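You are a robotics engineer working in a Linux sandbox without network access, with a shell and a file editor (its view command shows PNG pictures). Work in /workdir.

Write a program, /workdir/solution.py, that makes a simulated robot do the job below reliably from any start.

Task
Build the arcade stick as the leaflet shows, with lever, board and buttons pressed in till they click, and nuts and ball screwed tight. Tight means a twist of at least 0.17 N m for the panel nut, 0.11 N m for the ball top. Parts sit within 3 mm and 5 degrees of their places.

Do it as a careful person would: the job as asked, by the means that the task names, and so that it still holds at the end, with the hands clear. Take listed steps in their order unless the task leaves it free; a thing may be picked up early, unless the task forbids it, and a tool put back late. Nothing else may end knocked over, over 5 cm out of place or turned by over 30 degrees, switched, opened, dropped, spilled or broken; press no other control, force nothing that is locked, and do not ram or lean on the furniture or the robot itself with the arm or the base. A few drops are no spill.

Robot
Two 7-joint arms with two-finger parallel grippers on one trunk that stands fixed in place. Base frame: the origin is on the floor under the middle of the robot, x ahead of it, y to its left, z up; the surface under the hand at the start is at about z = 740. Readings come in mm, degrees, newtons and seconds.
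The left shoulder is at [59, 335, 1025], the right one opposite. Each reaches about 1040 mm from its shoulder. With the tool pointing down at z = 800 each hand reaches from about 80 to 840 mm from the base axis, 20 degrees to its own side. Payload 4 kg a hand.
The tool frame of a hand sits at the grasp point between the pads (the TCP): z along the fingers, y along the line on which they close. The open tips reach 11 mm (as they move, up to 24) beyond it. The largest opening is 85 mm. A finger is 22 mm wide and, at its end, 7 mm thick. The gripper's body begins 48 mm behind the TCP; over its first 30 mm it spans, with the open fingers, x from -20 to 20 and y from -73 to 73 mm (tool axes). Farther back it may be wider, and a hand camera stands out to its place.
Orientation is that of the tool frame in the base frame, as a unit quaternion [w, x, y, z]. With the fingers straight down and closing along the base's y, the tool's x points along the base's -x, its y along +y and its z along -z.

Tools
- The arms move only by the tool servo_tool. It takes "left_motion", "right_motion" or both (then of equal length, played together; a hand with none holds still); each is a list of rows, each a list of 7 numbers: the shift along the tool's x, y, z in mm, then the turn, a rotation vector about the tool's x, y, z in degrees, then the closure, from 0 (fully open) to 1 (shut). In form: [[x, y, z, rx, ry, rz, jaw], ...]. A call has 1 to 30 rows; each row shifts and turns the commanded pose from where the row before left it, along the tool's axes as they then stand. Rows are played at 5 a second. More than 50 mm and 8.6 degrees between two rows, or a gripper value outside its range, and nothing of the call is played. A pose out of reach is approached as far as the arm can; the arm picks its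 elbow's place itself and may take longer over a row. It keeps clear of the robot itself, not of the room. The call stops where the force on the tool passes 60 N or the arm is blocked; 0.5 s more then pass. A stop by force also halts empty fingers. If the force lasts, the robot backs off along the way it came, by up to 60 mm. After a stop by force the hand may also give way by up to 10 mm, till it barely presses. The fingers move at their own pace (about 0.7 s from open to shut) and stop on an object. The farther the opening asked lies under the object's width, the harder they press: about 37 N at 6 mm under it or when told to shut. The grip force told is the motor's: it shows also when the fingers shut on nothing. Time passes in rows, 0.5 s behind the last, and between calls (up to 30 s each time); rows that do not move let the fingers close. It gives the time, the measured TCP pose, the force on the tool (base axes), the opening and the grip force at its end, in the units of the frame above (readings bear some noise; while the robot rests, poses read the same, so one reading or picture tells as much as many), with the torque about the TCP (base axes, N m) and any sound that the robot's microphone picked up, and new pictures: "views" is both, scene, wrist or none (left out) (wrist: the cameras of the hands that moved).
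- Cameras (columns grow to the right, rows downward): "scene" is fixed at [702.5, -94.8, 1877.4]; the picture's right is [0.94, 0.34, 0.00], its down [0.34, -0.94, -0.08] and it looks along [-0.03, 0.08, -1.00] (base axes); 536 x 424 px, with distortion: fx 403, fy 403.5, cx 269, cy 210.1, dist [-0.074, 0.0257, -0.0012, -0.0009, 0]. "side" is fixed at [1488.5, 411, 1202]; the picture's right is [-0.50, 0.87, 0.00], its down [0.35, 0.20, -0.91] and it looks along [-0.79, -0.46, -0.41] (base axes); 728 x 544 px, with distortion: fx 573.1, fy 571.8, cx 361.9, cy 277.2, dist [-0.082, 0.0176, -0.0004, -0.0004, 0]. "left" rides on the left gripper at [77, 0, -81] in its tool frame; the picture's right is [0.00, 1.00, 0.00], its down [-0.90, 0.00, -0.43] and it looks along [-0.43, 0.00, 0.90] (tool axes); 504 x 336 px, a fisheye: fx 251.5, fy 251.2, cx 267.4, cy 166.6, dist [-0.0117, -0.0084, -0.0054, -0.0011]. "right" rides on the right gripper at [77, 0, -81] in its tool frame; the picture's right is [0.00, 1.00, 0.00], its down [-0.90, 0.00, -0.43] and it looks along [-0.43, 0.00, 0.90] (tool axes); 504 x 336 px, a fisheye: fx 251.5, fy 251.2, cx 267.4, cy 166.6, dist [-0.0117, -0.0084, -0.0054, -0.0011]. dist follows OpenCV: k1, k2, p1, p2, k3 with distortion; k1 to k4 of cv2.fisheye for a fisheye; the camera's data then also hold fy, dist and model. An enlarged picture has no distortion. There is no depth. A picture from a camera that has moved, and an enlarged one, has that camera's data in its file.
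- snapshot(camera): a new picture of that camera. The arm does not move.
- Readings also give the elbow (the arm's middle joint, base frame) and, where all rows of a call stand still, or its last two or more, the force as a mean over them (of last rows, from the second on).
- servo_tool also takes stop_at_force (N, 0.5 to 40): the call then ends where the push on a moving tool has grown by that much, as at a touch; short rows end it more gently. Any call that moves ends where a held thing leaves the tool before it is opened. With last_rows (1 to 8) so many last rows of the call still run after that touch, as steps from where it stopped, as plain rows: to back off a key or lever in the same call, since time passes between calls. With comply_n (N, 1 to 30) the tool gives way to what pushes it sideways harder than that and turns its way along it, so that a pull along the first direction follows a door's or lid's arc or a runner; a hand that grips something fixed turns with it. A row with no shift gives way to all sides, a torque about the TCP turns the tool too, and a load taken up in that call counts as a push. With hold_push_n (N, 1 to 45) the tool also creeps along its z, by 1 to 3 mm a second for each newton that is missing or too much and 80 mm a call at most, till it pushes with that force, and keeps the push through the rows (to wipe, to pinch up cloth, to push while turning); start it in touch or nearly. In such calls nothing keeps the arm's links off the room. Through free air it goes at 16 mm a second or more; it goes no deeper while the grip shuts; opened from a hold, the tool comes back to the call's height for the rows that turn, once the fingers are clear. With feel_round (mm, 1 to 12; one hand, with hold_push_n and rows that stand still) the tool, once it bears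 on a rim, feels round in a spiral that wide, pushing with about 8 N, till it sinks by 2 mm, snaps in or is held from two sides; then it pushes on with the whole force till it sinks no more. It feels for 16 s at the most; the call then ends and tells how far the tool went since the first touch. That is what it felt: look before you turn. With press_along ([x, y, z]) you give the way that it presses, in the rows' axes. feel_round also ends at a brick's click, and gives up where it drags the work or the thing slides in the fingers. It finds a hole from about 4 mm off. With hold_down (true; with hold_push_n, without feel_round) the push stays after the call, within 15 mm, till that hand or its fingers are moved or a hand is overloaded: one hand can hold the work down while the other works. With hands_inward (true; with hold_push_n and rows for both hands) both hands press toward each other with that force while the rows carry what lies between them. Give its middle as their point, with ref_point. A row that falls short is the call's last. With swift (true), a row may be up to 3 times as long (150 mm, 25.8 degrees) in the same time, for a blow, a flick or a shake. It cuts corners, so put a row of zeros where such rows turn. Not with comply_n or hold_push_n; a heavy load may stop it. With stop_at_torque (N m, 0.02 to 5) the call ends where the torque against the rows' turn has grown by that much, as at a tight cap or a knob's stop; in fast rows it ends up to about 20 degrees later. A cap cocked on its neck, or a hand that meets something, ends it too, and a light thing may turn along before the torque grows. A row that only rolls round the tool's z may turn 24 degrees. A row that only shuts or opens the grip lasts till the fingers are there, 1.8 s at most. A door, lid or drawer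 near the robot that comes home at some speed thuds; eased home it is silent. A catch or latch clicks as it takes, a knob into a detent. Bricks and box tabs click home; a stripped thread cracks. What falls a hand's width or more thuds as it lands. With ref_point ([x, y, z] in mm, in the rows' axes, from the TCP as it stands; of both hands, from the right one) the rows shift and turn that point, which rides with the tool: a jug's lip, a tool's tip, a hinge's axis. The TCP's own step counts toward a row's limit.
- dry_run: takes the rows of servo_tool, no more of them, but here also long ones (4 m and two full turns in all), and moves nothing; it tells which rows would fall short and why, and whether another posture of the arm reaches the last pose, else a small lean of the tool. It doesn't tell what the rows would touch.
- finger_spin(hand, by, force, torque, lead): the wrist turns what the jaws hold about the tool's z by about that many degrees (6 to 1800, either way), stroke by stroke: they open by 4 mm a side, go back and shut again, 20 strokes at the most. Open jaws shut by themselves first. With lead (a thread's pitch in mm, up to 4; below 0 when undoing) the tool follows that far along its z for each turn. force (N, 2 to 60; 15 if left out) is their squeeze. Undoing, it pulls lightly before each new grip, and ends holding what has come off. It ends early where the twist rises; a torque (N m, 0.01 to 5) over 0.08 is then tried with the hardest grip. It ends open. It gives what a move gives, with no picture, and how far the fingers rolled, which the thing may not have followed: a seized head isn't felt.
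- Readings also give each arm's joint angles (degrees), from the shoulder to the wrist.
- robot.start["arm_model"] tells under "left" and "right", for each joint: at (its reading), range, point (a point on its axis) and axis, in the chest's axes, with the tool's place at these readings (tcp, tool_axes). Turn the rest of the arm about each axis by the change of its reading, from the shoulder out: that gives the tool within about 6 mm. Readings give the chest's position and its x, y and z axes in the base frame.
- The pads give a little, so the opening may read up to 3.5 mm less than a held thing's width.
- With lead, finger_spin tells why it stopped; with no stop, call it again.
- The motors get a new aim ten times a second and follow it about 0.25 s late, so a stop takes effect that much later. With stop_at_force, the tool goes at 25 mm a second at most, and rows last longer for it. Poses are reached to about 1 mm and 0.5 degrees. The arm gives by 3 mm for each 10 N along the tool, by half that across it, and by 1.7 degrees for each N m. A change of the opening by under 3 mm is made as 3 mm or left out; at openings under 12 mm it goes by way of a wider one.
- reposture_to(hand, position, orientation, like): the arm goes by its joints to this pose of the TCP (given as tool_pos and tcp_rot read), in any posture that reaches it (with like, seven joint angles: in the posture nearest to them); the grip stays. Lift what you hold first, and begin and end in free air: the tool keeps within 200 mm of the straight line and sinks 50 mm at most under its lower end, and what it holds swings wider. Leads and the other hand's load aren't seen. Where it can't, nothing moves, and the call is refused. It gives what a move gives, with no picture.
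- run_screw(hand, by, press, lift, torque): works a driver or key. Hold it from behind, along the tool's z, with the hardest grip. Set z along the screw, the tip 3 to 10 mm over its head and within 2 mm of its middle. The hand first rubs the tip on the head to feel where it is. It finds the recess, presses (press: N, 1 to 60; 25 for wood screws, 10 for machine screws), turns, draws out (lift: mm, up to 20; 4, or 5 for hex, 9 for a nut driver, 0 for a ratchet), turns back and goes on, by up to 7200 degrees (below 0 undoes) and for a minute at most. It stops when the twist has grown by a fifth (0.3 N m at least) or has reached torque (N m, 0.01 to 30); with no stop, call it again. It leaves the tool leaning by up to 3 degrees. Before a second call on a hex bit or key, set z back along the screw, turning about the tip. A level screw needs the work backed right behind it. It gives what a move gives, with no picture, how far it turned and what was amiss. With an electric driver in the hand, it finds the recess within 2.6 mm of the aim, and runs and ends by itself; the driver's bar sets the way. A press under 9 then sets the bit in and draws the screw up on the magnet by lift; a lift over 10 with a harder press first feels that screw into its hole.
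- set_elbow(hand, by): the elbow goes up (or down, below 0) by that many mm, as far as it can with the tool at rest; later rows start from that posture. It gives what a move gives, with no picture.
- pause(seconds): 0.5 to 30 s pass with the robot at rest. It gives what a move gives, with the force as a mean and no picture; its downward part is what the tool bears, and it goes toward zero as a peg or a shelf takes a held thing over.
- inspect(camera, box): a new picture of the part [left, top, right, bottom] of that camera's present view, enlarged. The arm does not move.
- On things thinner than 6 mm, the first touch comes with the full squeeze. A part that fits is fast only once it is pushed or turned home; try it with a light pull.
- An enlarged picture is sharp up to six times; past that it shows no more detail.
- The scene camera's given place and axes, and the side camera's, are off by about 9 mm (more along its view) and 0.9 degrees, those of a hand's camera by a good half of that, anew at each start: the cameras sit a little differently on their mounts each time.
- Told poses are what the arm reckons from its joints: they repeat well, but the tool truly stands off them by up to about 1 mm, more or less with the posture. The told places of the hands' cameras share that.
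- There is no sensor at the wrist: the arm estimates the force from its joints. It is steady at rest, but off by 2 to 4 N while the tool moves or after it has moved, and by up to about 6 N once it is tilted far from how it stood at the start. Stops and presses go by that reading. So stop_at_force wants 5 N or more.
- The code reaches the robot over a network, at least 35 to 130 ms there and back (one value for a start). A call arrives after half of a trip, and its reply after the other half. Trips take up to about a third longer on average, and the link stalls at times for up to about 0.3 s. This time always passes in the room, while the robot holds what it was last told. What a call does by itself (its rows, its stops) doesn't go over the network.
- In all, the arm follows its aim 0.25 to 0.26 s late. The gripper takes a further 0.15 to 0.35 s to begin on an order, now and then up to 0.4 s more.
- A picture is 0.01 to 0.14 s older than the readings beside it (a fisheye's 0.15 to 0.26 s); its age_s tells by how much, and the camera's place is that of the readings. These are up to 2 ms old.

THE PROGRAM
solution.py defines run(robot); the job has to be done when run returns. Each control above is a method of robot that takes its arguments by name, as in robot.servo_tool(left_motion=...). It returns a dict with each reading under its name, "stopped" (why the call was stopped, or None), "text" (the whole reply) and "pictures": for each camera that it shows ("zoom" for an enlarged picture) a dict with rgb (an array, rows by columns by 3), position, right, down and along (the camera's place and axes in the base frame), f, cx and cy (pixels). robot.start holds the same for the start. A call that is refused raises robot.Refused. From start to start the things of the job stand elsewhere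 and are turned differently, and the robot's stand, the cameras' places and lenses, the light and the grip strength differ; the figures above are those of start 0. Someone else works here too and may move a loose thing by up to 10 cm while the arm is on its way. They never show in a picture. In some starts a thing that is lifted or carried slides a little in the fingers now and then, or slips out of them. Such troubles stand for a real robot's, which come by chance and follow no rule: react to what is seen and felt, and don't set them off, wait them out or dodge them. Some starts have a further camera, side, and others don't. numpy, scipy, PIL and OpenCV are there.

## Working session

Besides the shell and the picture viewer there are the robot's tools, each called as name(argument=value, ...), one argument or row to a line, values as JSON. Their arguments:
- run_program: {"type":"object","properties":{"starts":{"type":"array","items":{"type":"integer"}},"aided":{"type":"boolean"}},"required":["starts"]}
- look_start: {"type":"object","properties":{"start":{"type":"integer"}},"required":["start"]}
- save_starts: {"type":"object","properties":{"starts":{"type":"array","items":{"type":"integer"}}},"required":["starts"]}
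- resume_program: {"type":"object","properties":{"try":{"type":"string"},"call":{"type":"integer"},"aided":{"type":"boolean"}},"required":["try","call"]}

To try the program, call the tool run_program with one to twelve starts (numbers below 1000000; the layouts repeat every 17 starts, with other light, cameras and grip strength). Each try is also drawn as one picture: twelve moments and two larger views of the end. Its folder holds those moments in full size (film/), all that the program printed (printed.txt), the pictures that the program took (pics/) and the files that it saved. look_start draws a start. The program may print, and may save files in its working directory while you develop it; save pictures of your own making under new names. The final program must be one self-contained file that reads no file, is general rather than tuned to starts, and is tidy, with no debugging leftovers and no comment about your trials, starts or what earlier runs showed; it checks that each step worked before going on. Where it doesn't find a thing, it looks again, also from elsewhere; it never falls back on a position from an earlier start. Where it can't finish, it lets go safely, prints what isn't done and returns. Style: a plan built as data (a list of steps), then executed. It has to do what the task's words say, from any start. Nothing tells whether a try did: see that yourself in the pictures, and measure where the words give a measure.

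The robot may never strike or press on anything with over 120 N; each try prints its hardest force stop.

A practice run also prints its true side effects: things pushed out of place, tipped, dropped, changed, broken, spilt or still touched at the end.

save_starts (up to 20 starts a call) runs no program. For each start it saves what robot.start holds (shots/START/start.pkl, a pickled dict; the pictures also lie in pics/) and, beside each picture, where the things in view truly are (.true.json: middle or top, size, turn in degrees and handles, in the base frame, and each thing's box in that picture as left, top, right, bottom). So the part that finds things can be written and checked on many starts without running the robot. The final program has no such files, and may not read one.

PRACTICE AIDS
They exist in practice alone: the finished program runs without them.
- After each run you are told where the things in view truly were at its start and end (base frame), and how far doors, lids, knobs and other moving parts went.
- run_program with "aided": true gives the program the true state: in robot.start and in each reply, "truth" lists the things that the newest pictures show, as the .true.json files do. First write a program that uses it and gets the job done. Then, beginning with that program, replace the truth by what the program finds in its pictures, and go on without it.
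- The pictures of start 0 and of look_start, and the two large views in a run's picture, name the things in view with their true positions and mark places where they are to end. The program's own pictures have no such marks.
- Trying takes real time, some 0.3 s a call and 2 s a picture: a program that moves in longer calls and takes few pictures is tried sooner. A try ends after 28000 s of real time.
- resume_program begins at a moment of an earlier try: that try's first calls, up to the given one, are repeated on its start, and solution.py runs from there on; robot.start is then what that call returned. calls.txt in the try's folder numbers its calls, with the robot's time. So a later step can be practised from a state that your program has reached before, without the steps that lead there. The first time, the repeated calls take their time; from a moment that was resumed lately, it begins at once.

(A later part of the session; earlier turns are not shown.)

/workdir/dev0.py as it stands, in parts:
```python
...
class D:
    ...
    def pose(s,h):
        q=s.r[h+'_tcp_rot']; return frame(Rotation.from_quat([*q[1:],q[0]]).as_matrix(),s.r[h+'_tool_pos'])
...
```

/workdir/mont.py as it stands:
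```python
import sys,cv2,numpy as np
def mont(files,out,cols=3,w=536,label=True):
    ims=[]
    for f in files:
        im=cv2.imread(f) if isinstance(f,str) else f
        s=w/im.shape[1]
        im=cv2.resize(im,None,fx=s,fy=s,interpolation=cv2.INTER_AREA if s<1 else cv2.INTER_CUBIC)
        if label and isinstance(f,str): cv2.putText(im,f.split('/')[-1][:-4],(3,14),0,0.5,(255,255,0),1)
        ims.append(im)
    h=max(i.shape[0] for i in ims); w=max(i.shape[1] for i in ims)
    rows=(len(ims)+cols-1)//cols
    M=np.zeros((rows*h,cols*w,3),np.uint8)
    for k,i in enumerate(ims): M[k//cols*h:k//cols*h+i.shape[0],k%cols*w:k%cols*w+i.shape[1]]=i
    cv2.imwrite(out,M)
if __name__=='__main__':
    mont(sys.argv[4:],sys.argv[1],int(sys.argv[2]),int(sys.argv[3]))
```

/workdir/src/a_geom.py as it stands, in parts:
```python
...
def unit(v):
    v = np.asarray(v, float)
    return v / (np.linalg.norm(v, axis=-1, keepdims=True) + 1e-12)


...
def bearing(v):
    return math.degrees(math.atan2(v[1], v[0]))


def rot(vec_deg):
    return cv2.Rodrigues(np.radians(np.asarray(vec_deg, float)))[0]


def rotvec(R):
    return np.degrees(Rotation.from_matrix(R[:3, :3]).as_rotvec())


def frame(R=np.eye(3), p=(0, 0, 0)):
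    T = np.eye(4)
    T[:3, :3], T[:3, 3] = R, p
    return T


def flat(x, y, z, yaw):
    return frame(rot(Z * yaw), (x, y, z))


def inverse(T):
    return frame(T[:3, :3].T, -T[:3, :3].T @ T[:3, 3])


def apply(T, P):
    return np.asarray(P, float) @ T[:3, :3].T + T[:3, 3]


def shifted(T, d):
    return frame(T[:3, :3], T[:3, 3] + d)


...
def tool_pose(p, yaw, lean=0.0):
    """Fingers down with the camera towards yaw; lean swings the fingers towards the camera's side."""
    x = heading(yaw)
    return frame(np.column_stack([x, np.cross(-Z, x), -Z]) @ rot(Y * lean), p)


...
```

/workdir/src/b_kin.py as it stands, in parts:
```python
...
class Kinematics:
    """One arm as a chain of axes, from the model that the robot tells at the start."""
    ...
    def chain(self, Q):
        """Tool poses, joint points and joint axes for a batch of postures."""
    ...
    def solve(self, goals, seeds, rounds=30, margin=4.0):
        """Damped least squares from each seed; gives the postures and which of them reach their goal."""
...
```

View /workdir/tmp/a.png

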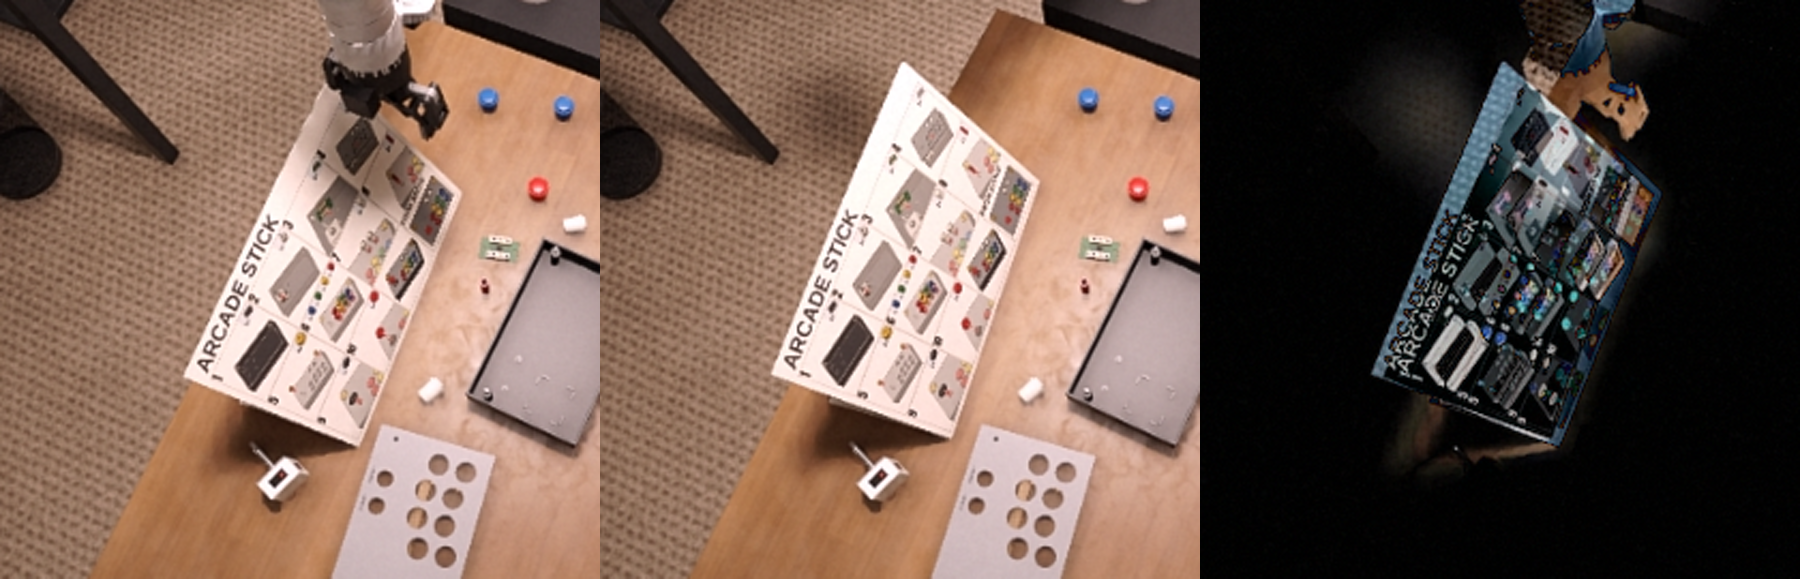

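```bash
cd /workdir; cat >> src/a_geom.py <<'EOF'


def glide(A, B, steps, laps=0):
    """Poses from A to B: a straight line, the shortest swing of the fingers, and a roll with extra laps."""
    axis = np.cross(A[:3, 2], B[:3, 2])
    swing = unit(axis) * math.degrees(math.atan2(np.linalg.norm(axis), A[:3, 2] @ B[:3, 2]))
    roll = rotvec((rot(swing) @ A[:3, :3]).T @ B[:3, :3])[2] + 360 * laps
    return [frame(rot(swing * s) @ A[:3, :3] @ rot(Z * roll * s), A[:3, 3] + s * (B[:3, 3] - A[:3, 3]))
            for s in np.arange(1, steps + 1) / steps]
EOF
cat > tmp/iktest.py <<'EOF'
exec(open('src/a_geom.py').read());exec(open('src/b_kin.py').read())
import pickle,time
np.set_printoptions(suppress=True,precision=1,linewidth=200)
d=pickle.load(open('shots/16/start.pkl','rb'))
K=Kinematics(d['arm_model']['right'],frame(p=d['chest position']))
seq=[(([520.6,-327.8,1004.4],180,0),[-33.9, 33.7, -57.5, 84.3, 28.6, 77.7, 154.6]),(([500,-250,1100],180,0),[-24.0, 28.3, -59.2, 72.8, 24.1, 91.7, 148.7]),(([640,-290,1000],180,0),[-15.8, 48.1, -50.7, 55.6, 35.1, 89.4, 156.1]),
(([641,-330,841],180,0),[-21.8, 56.3, -47.4, 72.3, 41.9, 68.3, 153.0]),(([640,-290,1100],180,0),[-10.3, 46.4, -49.5, 36.3, 34.4, 106.0, 162.2]),(([500,-290,1100],90,0),[-19.7, 21.7, -37.9, 74.4, 13.1, 88.2, 73.0]),(([500,-290,1100],0,0),[-7.3, 19.1, -18.6, 74.5, 6.1, 87.6, -10.4]),(([500,-290,1100],-90,0),[2.3, 17.9, -4.0, 75.1, 1.3, 87.1, -96.2]),(([500,-600,1100],-90,0),[-28.8, 28.8, 5.9, 58.5, -2.9, 93.0, -56.2])]
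for (a,qa),(b,qb) in zip(seq,seq[1:]):
    q=np.array([qa]);t=time.time()
    for T in glide(tool_pose(*a),tool_pose(*b),12): q,ok=K.solve(T,q)
    print(q[0],np.array(qb),ok,'fk err',K.chain(qb)[0][0,:3,3]-b[0],round(time.time()-t,3))
EOF
python3 tmp/iktest.py
cat > src/c_shot.py <<'EOF'


# ---------------------------------------------------------------- pictures

class Shot:
    """A picture with its lens and the camera's pose in the base frame."""

    def __init__(self, picture, fix=np.eye(4)):
        self.rgb = np.asarray(picture["rgb"], np.float32)
        u, _, vt = np.linalg.svd(np.column_stack([picture["right"], picture["down"], picture["along"]]))
        self.told = frame(u @ vt, picture["position"])
        self.pose = self.told @ fix
        self.f = np.array([picture["f"], picture.get("fy", picture["f"])], float)
        self.centre = np.array([picture["cx"], picture["cy"]], float)
        self.dist = picture.get("dist")
        self.fisheye = picture.get("model") == "fisheye"
        self.size = np.array(self.rgb.shape[1::-1])
        self.hidden = np.zeros(self.rgb.shape[:2], np.uint8)

    @property
    def eye(self):
        return self.pose[:3, 3]

    def bend(self, xy):
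        if self.dist is None:
            return xy
        k, r2 = self.dist, (xy * xy).sum(-1, keepdims=True) + 1e-12
        if self.fisheye:
            t = np.arctan(np.sqrt(r2))
            s = np.minimum(t * t, 1.4)
            return xy * t * (1 + s * (k[0] + s * (k[1] + s * (k[2] + s * k[3])))) / np.sqrt(r2)
        r2 = np.minimum(r2, 1.5)
        p = np.array([k[3], k[2]])
        return xy * (1 + r2 * (k[0] + r2 * (k[1] + r2 * k[4])) + 2 * (xy @ p)[..., None]) + r2 * p

    def project(self, P):
        d = (np.asarray(P, float) - self.eye) @ self.pose[:3, :3]
        return self.bend(d[..., :2] / np.maximum(d[..., 2:], 1e-3)) * self.f + self.centre

    def rays(self, uv):
        seen = (np.asarray(uv, float) - self.centre) / self.f
        xy = seen + 1e-9
        for _ in range(40 if self.dist is not None else 0):
            xy = xy + seen - self.bend(xy)
        return unit(np.concatenate([xy, np.ones_like(xy[..., :1])], -1) @ self.pose[:3, :3].T)

    def on_plane(self, uv, z):
        d = self.rays(uv)
        return self.eye + d * (z - self.eye[2]) / d[..., 2:]

    def shows(self, uv, margin=2):
        inside = ((uv >= margin) & (uv < self.size - 1 - margin)).all(-1)
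        at = np.clip(uv, 0, self.size - 1).astype(int)
        return inside & (self.hidden[at[..., 1], at[..., 0]] == 0)

    def colours(self, uv, image=None):
        image = self.rgb if image is None else image
        grid = np.asarray(uv, np.float32)
        grid = grid if grid.ndim == 3 else grid.reshape(-1, 1, 2)
        out = cv2.remap(image, grid, None, cv2.INTER_LINEAR, borderMode=cv2.BORDER_REPLICATE)
        return out.reshape(np.shape(uv)[:-1] + image.shape[2:])

    def scale(self, P):
        """Pixels per millimetre at P."""
        across = unit(np.cross(P - self.eye, self.pose[:3, 1]))
        return float(np.linalg.norm(self.project(P + across) - self.project(P)))
EOF
cat > devlib.py <<'EOF'
import glob,json,pickle,os,sys,time
for f in sorted(glob.glob('/workdir/src/[a-x]_*.py')): exec(compile(open(f).read(),f,'exec'))
from mont import mont
np.set_printoptions(suppress=True,precision=2,linewidth=200)
def loadpic(f):
    f=f[:-4] if f.endswith('.png') else f
    d=json.load(open(f+'.json'));d['rgb']=cv2.imread(f+'.png')[...,::-1];return d
EOF
cat > tmp/panel.py <<'EOF'
exec(open('devlib.py').read())
fs=sorted(glob.glob('runs/003_start11/pics/*zoom.png'))
s=Shot(loadpic(fs[1]))
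g=s.rgb; m=((g[...,2]>.9*g[...,0])&(g[...,2]>90)).astype(np.uint8)
m=cv2.morphologyEx(m,cv2.MORPH_CLOSE,np.ones((2,2)))
b=cv2.resize(g[...,2]-.6*g[...,0],None,fx=4,fy=4,interpolation=cv2.INTER_CUBIC)
th=(np.median((g[...,2]-.6*g[...,0])[m>0])+np.median((g[...,2]-.6*g[...,0])[m==0]))/2
cs,h=cv2.findContours((b>th).astype(np.uint8),cv2.RETR_LIST,cv2.CHAIN_APPROX_NONE)
cs=sorted(cs,key=cv2.contourArea,reverse=True)
W=[s.on_plane((c[:,0]+.5)/4-.5,756)[:,:2].astype(np.float32) for c in cs[:16]]
(cx,cy),(w,h),a=cv2.minAreaRect(W[0]);print(cx,cy,w,h,a)
T=flat(cx,cy,0,a+180 if w>h else a+90+180)
for c in W[1:]:
    L=apply(inverse(T),np.c_[c,np.zeros(len(c))])[:,:2]
    r=least_squares(lambda p:np.hypot(*(L-p[:2]).T)-p[2],[*L.mean(0),10],loss='soft_l1',f_scale=.2).x
    print(r*[260/max(w,h),170/min(w,h),2*260/max(w,h)])
EOF
python3 tmp/panel.py
```

```text
[-24.3  28.4 -59.5  72.9  24.2  91.7 148.8] [-24.   28.3 -59.2  72.8  24.1  91.7 148.7] [ True] fk err [ 0.1  0.5 -0.1] 0.006
[-16.2  48.1 -51.3  56.1  35.5  89.3 155.8] [-15.8  48.1 -50.7  55.6  35.1  89.4 156.1] [ True] fk err [1.  0.8 0. ] 0.006
[-21.8  56.4 -47.1  71.9  41.   68.5 153.4] [-21.8  56.3 -47.4  72.3  41.9  68.3 153. ] [ True] fk err [ 0.5 -0.1  0. ] 0.007
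[-10.   46.6 -50.5  36.3  35.8 106.3 161.6] [-10.3  46.4 -49.5  36.3  34.4 106.  162.2] [ True] fk err [ 0.2 -1.9 -0.3] 0.007
[-19.1  21.5 -37.2  74.4  12.8  88.3  73.5] [-19.7  21.7 -37.9  74.4  13.1  88.2  73. ] [ True] fk err [ 0.4 -1.3 -0.6] 0.007
[ -8.4  19.  -19.9  74.8   6.4  87.3 -10.8] [ -7.3  19.1 -18.6  74.5   6.1  87.6 -10.4] [ True] fk err [ 0.4  0.7 -0.3] 0.007
[  3.2  17.7  -2.6  75.2   0.8  87.  -95.8] [  2.3  17.9  -4.   75.1   1.3  87.1 -96.2] [ True] fk err [ 0.4 -0.2 -0.2] 0.007
[-29.4  28.6   4.4  58.6  -2.1  92.9 -56.8] [-28.8  28.8   5.9  58.5  -2.9  93.  -56.2] [ True] fk err [-0.3 -1.1 -1.1] 0.007
1029.9425048828125 129.33575439453125 264.6338195800781 174.24798583984375 26.80171012878418
[-19.74 -56.74  29.55]
[-19.81 -16.94  29.6 ]
[ 19.12 -43.84  29.52]
[ 58.   -43.83  29.59]
[18.99 -4.03 29.63]
[ 96.79 -50.82  29.49]
[57.94 -4.04 29.63]
[ 96.77 -11.02  29.49]
[18.9  55.78 23.63]
[57.85 55.74 23.59]
[196.05  -5.34  81.68]
[-81.48 -23.84  15.68]
[-114.82   57.95    6.41]
[114.74  57.74   6.23]
[ 37.9   42.12 402.96]
```

```bash
cd /workdir; cat > dev0.py <<'EOF'
exec(open('/workdir/devlib.py').read().replace("from mont import mont",""))
class D:
    def __init__(s,robot):
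        s.robot=robot; s.r=robot.start; s.jaw={h:1-min(1,s.r[h+'_width']/85) for h in ('left','right')}; s.pics={}
        m=pickle.load(open('/workdir/shots/0/start.pkl','rb'))
        s.K={h:Kinematics(robot.start.get('arm_model',m['arm_model'])[h],frame(p=m['chest position'])) for h in ('left','right')}
    def pose(s,h):
        q=s.r[h+'_tcp_rot']; return frame(Rotation.from_quat([*q[1:],q[0]]).as_matrix(),s.r[h+'_tool_pos'])
    def call(s,name,**k):
        r=getattr(s.robot,name)(**k)
        if 'left_tool_pos' in r or 'right_tool_pos' in r: s.r={**s.r,**r}
        return r
    def show(s,h,tag=''):
        r=s.r;print(tag,'t',r['t'],r[h+'_tool_pos'],r[h+'_tcp_rot'],'F',r[h+'_ft_force'],'w',r[h+'_width'],r[h+'_grip_force'],r[h+'_joint angles'],r['stopped'] or '',[l for l in r['text'].split('\n') if not l.startswith(('t:','left_','right_','chest','left joints','right joints'))] or '')
    def rows(s,h,T,step=30,deg=7):
        A=s.pose(h);d,a=gap(A,T)
        roll=rotvec(A[:3,:3].T@T[:3,:3])[2];j7=s.r[h+'_joint angles'][6]
        best=None
        for laps in (0,-1,1):
            q=np.array([s.r[h+'_joint angles']]);good=True
            for P in glide(A,T,20,laps): q,ok=s.K[h].solve(P,q);good&=ok[0]
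            if good: best=laps;break
        if best is None: print('UNREACHABLE');best=0
        n=max(1,math.ceil(max(d/step,(abs(360*best)-a if best else a)/deg)));P=[A]+glide(A,T,n,best)
        return [[*map(float,(M:=inverse(a)@b)[:3,3]),*map(float,rotvec(M)),s.jaw[h]] for a,b in zip(P,P[1:])]
    def go(s,h,T,step=30,quiet=False,still=0,**k):
        rows=s.rows(h,T,step)+[[0]*6+[s.jaw[h]]]*still
        for i in range(0,len(rows),30):
            r=s.call('servo_tool',**{h+'_motion':rows[i:i+30]},**k)
            if r['stopped']:break
        if not quiet or r['stopped']: s.show(h,'go err %.2f %.2f'%gap(s.pose(h),T))
        return r
    def grip(s,h,j):
        s.jaw[h]=j;r=s.call('servo_tool',**{h+'_motion':[[0]*6+[j]]});s.show(h,'grip %.2f'%j);return r
    def keep(s,name,r,key):
        s.pics[name]=dict(r['pictures'][key],reply={k:v for k,v in s.r.items() if k not in('pictures','text','arm_model')});cv2.imwrite(name+'.png',s.pics[name]['rgb'][...,::-1]);return s.pics[name]
    def snap(s,cam,name): return s.keep(name,s.call('snapshot',camera=cam),cam)
    def box(s,cam,box,name): return s.keep(name,s.call('inspect',camera=cam,box=box),'zoom')
    def zoom(s,cam,P,half,name):
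        p=s.robot.start['pictures'][cam];sh=Shot(p)
        if cam in s.K:
            m=pickle.load(open('/workdir/shots/0/start.pkl','rb'))
            sh.pose=s.pose(cam)@frame(np.array([[0,1,0],[-.902,0,-.431],[-.431,0,.902]]).T,(77,0,-81))
        u,v=sh.project(np.array(P,float));h=half*sh.scale(np.array(P,float));k=sh.size[1]/sh.size[0]
        b=[max(0,u-h),max(0,v-h*k),min(sh.size[0],u+h),min(sh.size[1],v+h*k)]
        return s.box(cam,[int(round(x)) for x in b],name)
    def save(s): pickle.dump(s.pics,open('pics.pkl','wb'))
EOF
cat > solution.py <<'EOF'
exec(open('/workdir/dev0.py').read())
def run(robot):
    d=D(robot);h='left'
    print(robot.start['pictures']['left'].keys())
    d.go('right',shifted(d.pose('right'),Z*(1100-d.pose('right')[2,3])))
    d.go('right',tool_pose([250,-520,1100],0))
    d.go('left',tool_pose([250,520,1050],0))
    d.snap('scene','scene')
    c=robot.start['pictures']['side']['position']
    P=np.array([650,330,950.]);az=bearing(c-P)
    d.go(h,tool_pose(P,az+180))
    for j in (0,.2,.4,.6,.8,1):
        d.grip(h,j); d.zoom('side',P+Z*70,150,f'grip{j}')
        d.snap(h,f'own{j}')
    d.go(h,tool_pose(P,az+90));d.zoom('side',P+Z*70,170,'gripside')
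    d.zoom('side',P+Z*250,400,'armside')
    d.go(h,tool_pose([570,330,800],0))
    d.go(h,tool_pose([570,330,770],0),still=2)
    for i in range(8):
        d.call('servo_tool',left_motion=[[0,0,1.5,0,0,0,1]]+[[0]*6+[1]]*2);d.show(h,i)
    d.call('servo_tool',left_motion=[[0,0,-30,0,0,0,1]]);d.show(h,'up')
    d.go(h,tool_pose([570,330,900],0))
    d.grip(h,0)
    d.go(h,tool_pose([450,120,920],0))
    q=np.array(d.r['left_joint angles'])
    for a in (-135,-45,45,135):
        q2=q.copy();q2[6]=a;T=d.pose(h)@frame(rot(Z*(a-d.r['left_joint angles'][6])))
        qq=Rotation.from_matrix(T[:3,:3]).as_quat()
        r=d.call('reposture_to',hand=h,position=T[:3,3].tolist(),orientation=[qq[3],*qq[:3]],like=q2.tolist());d.show(h,'rep')
        d.call('pause',seconds=.5);d.show(h,'pause')
        d.snap(h,f'spin{a}')
    for k,(p,yaw,lean) in enumerate([([680,170,900],0,0),([680,170,900],180,0),([690,100,900],90,0),([690,60,900],-90,0)]):
        d.go(h,tool_pose(p,yaw,lean),still=2)
        d.snap(h,f'case{k}')
        d.zoom(h,[690,180,745],90,f'casez{k}')
    d.save()
EOF
```

```text
(no output)
```

run_program(
  starts=[11],
)

```text
start 11: the program ran to its end; ended at 107 s after 65 calls; force stops 0; side effects: none; picture: runs/006_start11/film.png
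truly, at the start (base frame, mm): arcade stick case middle [708.0, 97.0, 773.0], turned -77.0 degrees; top panel middle [1013.0, 147.0, 754.0], turned -152.0 degrees; shaft sleeve middle [439.0, -189.0, 760.0], turned -68.0 degrees; dust cover middle [387.0, 206.0, 746.0], turned -82.0 degrees; lever unit middle [1028.0, -59.0, 766.0], turned -163.0 degrees; encoder board middle [890.0, -39.0, 746.0], turned 87.0 degrees; arcade button middle [367.0, -156.0, 757.0], turned 178.0 degrees; arcade button middle [417.0, 63.0, 757.0], turned -13.0 degrees; arcade button middle [397.0, -39.0, 757.0], turned 117.0 degrees; arcade button middle [656.0, 348.0, 757.0], turned 162.0 degrees; arcade button middle [476.0, 255.0, 757.0], turned 5.0 degrees; arcade button middle [491.0, 180.0, 757.0], turned 150.0 degrees; arcade button middle [304.0, -48.0, 757.0], turned -93.0 degrees; arcade button middle [409.0, 266.0, 757.0], turned 10.0 degrees; small button middle [543.0, -51.0, 753.0], turned -47.0 degrees; small button middle [542.0, 30.0, 753.0], turned -61.0 degrees
truly, at the end (base frame, mm): arcade stick case middle [708.0, 97.0, 773.0], turned -77.0 degrees; top panel middle [1013.0, 147.0, 754.0], turned -152.0 degrees; shaft sleeve middle [439.0, -189.0, 760.0], turned -68.0 degrees; dust cover middle [387.0, 206.0, 746.0], turned -82.0 degrees; lever unit middle [1028.0, -59.0, 766.0], turned -163.0 degrees; encoder board middle [890.0, -39.0, 746.0], turned 87.0 degrees; arcade button middle [367.0, -156.0, 757.0], turned 178.0 degrees; arcade button middle [417.0, 63.0, 757.0], turned -13.0 degrees; arcade button middle [397.0, -39.0, 757.0], turned 117.0 degrees; arcade button middle [656.0, 348.0, 757.0], turned 162.0 degrees; arcade button middle [476.0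, 255.0, 757.0], turned 5.0 degrees; arcade button middle [491.0, 180.0, 757.0], turned 150.0 degrees; arcade button middle [304.0, -48.0, 757.0], turned -93.0 degrees; arcade button middle [409.0, 266.0, 757.0], turned 10.0 degrees; small button middle [543.0, -51.0, 753.0], turned -47.0 degrees; small button middle [542.0, 30.0, 753.0], turned -61.0 degrees
1.0, 0.002, 0.0] F [-1.3, -1.4, 5.7] w 0.0 31.7 [3.6, 46.8, 6.1, 92.9, -6.7, 40.7, 5.4]  
7 t 50.9 [570.7, 329.9, 763.8] [0.0, 1.0, 0.002, 0.0] F [-2.6, -1.3, 9.4] w 0.0 31.9 [3.6, 46.8, 6.0, 92.9, -6.7, 40.6, 5.4]  
up t 51.6 [569.9, 329.8, 788.9] [-0.001, 1.0, 0.002, -0.001] F [-1.1, 0.5, -1.2] w 0.0 31.7 [3.8, 44.2, 6.3, 92.4, -6.3, 43.8, 5.1]  
go err 1.05 0.38 t 53.1 [569.8, 330.9, 900.5] [-0.001, 1.0, -0.003, 0.001] F [-1.3, -0.1, -0.1] w 0.0 31.7 [4.1, 34.6, 7.1, 86.4, -4.6, 59.2, 4.4]  
grip 0.00 t 55.1 [569.9, 330.7, 900.4] [0.0, 1.0, -0.003, 0.001] F [-1.1, -0.1, 0.2] w 84.7 0.1 [4.1, 34.6, 7.1, 86.3, -4.6, 59.2, 4.4]  
go err 1.05 0.58 t 57.4 [450.6, 119.3, 920.5] [-0.001, 1.0, 0.004, 0.003] F [-1.4, 0.7, 0.2] w 84.7 0.0 [31.6, 25.4, 4.8, 98.4, -2.3, 56.1, -26.4]  
rep t 63.7 [450.7, 119.0, 920.5] [0.002, 0.581, 0.814, 0.003] F [-2.0, 0.8, -0.2] w 84.7 0.0 [32.8, 25.4, 6.2, 98.4, -2.8, 56.0, -134.5]  
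pause t 64.8 [450.7, 119.1, 920.5] [0.002, 0.581, 0.814, 0.003] F [-1.9, 0.7, -0.3] w 84.7 0.1 [32.8, 25.4, 6.2, 98.4, -2.8, 56.0, -134.5]  
rep t 70.1 [450.5, 119.0, 920.4] [0.0, 0.986, 0.168, 0.002] F [-1.9, 1.3, 0.2] w 84.7 0.1 [30.7, 25.5, 3.4, 98.3, -1.5, 56.1, -46.2]  
pause t 71.2 [450.5, 118.9, 920.4] [0.0, 0.986, 0.168, 0.002] F [-2.0, 1.3, 0.2] w 84.7 0.0 [30.7, 25.5, 3.4, 98.3, -1.5, 56.1, -46.2]  
rep t 76.6 [450.4, 118.9, 920.6] [-0.002, 0.81, -0.586, 0.002] F [-0.7, -1.0, -0.4] w 84.7 0.1 [29.7, 25.4, 1.9, 98.4, -0.8, 55.9, 44.2]  
pause t 77.7 [450.4, 118.9, 920.6] [-0.002, 0.81, -0.586, 0.002] F [-0.7, -0.9, -0.4] w 84.7 0.0 [29.7, 25.4, 1.9, 98.4, -0.8, 55.9, 44.2]  
rep t 83.2 [450.6, 119.0, 920.4] [0.004, -0.15, 0.989, 0.0] F [-2.7, 0.7, -0.6] w 84.7 0.1 [31.8, 25.4, 4.8, 98.5, -2.1, 55.8, 136.5]  
pause t 84.3 [450.6, 119.1, 920.3] [0.004, -0.15, 0.989, 0.0] F [-2.8, 0.7, -0.6] w 84.7 0.1 [31.8, 25.4, 4.8, 98.5, -2.1, 55.8, 136.5]  
go err 1.08 0.51 t 90.4 [679.2, 170.7, 899.8] [0.0, 1.0, 0.004, -0.002] F [-1.6, -0.8, -0.6] w 84.7 0.1 [29.3, 56.0, 41.4, 51.6, -33.6, 82.1, 1.9]  
go err 0.54 0.34 t 96.8 [679.6, 170.2, 899.7] [0.002, 0.001, 1.0, 0.002] F [-2.8, 0.1, -0.2] w 84.7 0.1 [36.8, 63.7, 70.1, 52.5, -57.3, 91.4, -168.4]  
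go err 0.73 0.47 t 100.6 [689.9, 99.8, 899.3] [0.001, 0.707, 0.707, -0.004] F [-1.9, 0.9, -0.4] w 84.7 0.1 [34.8, 64.2, 57.7, 39.3, -49.9, 92.2, -92.4]  
go err 0.44 0.36 t 107.1 [689.7, 60.1, 899.7] [0.003, -0.707, 0.707, 0.001] F [-2.5, 0.7, 1.0] w 84.7 0.0 [31.2, 63.0, 34.1, 31.6, -29.6, 90.0, 75.9]
```

```bash
cd /workdir; head -24 runs/006_start11/printed.txt | cut -c1-130; cd runs/006_start11; python3 /workdir/mont.py /workdir/tmp/a.png 3 600 grip0.png grip0.4.png grip0.6.png grip1.png gripside.png armside.png;  python3 /workdir/mont.py /workdir/tmp/b.png 3 600 own0.png own0.6.png spin-45.png case0.png casez0.png casez1.png casez2.png casez3.png scene.png
```

```text
dict_keys(['position', 'right', 'down', 'along', 'f', 'cx', 'cy', 'fy', 'dist', 'model', 'age_s', 'rgb'])
go err 0.55 0.11 t 1.3 [486.7, -242.1, 1100.2] [0.002, 0.002, 1.0, 0.0] F [0.3, -1.2, 0.0] w 85.3 0.1 [-25.8, 27.6, -62.7, 75.2, 2
go err 0.68 0.28 t 7.1 [250.6, -520.3, 1100.1] [-0.002, 1.0, 0.001, -0.001] F [0.6, 0.2, 0.2] w 85.3 0.1 [-74.8, -5.7, -25.8, 101.
go err 0.55 0.26 t 13.0 [250.1, 520.5, 1049.8] [0.002, 1.0, 0.001, 0.0] F [0.5, -0.8, -0.8] w 85.3 0.0 [-35.6, -4.7, 9.0, 110.4, 0
go err 1.84 0.25 t 18.8 [649.9, 328.4, 949.1] [0.0, -0.102, 0.995, 0.001] F [-2.1, -0.1, 0.5] w 85.3 0.0 [-11.5, 45.2, -25.8, 60.7
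grip 0.00 t 19.6 [649.6, 328.7, 949.3] [0.001, -0.103, 0.995, 0.001] F [-2.3, 0.0, 0.6] w 85.3 0.2 [-11.6, 45.1, -25.8, 60.9, 18.5
grip 0.20 t 21.0 [649.6, 328.8, 949.3] [0.001, -0.103, 0.995, 0.001] F [-2.3, 0.0, 0.6] w 68.4 0.0 [-11.6, 45.1, -25.8, 60.9, 18.5
grip 0.40 t 22.4 [649.6, 328.8, 949.3] [0.001, -0.103, 0.995, 0.001] F [-2.3, -0.1, 0.6] w 51.3 0.1 [-11.6, 45.1, -25.8, 60.9, 18.
grip 0.60 t 24.0 [649.6, 328.8, 949.3] [0.001, -0.103, 0.995, 0.001] F [-2.3, 0.0, 0.5] w 34.5 0.2 [-11.6, 45.1, -25.8, 60.9, 18.5
grip 0.80 t 25.4 [649.6, 328.8, 949.3] [0.001, -0.103, 0.995, 0.001] F [-2.4, 0.0, 0.6] w 17.1 0.2 [-11.6, 45.1, -25.8, 60.9, 18.5
grip 1.00 t 27.0 [649.6, 328.8, 949.3] [0.001, -0.103, 0.995, 0.001] F [-2.4, 0.0, 0.6] w 0.0 31.8 [-11.6, 45.1, -25.8, 60.9, 18.5
go err 1.47 0.41 t 36.3 [649.4, 329.1, 949.0] [-0.002, 0.628, 0.778, 0.002] F [0.2, -0.3, 0.0] w 0.0 32.4 [15.6, 44.8, 33.7, 62.5,
go err 0.49 0.36 t 40.1 [570.2, 329.8, 799.6] [0.0, 1.0, -0.003, 0.001] F [-1.4, 0.9, -0.3] w 0.0 31.3 [3.8, 43.1, 6.4, 92.1, -6.2
go err 1.14 0.26 t 41.3 [570.5, 329.8, 771.0] [0.0, 1.0, 0.002, -0.001] F [-1.0, -0.3, 0.3] w 0.0 32.4 [3.7, 46.1, 6.2, 92.7, -6.6
0 t 42.5 [570.3, 329.7, 769.2] [0.0, 1.0, 0.002, -0.001] F [-0.9, -0.4, 0.9] w 0.0 32.1 [3.7, 46.3, 6.1, 92.8, -6.6, 41.4, 5.4]  
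1 t 43.7 [570.4, 329.9, 768.3] [0.0, 1.0, 0.002, -0.001] F [-0.7, -0.5, 0.5] w 0.0 32.2 [3.7, 46.4, 6.1, 92.8, -6.7, 41.3, 5.4]  
2 t 44.9 [570.3, 329.8, 766.1] [0.0, 1.0, 0.002, -0.001] F [0.3, -0.7, 0.5] w 0.0 32.6 [3.7, 46.6, 6.1, 92.8, -6.7, 41.1, 5.4]  
3 t 46.0 [570.2, 329.8, 765.2] [0.0, 1.0, 0.002, -0.001] F [0.0, -0.5, -0.4] w 0.0 31.8 [3.6, 46.7, 6.1, 92.9, -6.7, 40.9, 5.4]  
4 t 47.2 [570.4, 329.9, 764.0] [0.0, 1.0, 0.002, -0.001] F [0.1, -1.4, -0.2] w 0.0 32.2 [3.6, 46.8, 6.1, 92.9, -6.7, 40.8, 5.4]  
5 t 48.5 [570.7, 329.9, 763.8] [0.0, 1.0, 0.002, 0.0] F [-0.6, -1.4, 3.8] w 0.0 32.1 [3.6, 46.8, 6.1, 92.9, -6.7, 40.7, 5.4]  
6 t 49.7 [570.7, 329.9, 763.8] [0.0, 1.0, 0.002, 0.0] F [-1.3, -1.4, 5.7] w 0.0 31.7 [3.6, 46.8, 6.1, 92.9, -6.7, 40.7, 5.4]  
7 t 50.9 [570.7, 329.9, 763.8] [0.0, 1.0, 0.002, 0.0] F [-2.6, -1.3, 9.4] w 0.0 31.9 [3.6, 46.8, 6.0, 92.9, -6.7, 40.6, 5.4]  
up t 51.6 [569.9, 329.8, 788.9] [-0.001, 1.0, 0.002, -0.001] F [-1.1, 0.5, -1.2] w 0.0 31.7 [3.8, 44.2, 6.3, 92.4, -6.3, 43.8, 5.1
go err 1.05 0.38 t 53.1 [569.8, 330.9, 900.5] [-0.001, 1.0, -0.003, 0.001] F [-1.3, -0.1, -0.1] w 0.0 31.7 [4.1, 34.6, 7.1, 86.4, 
```

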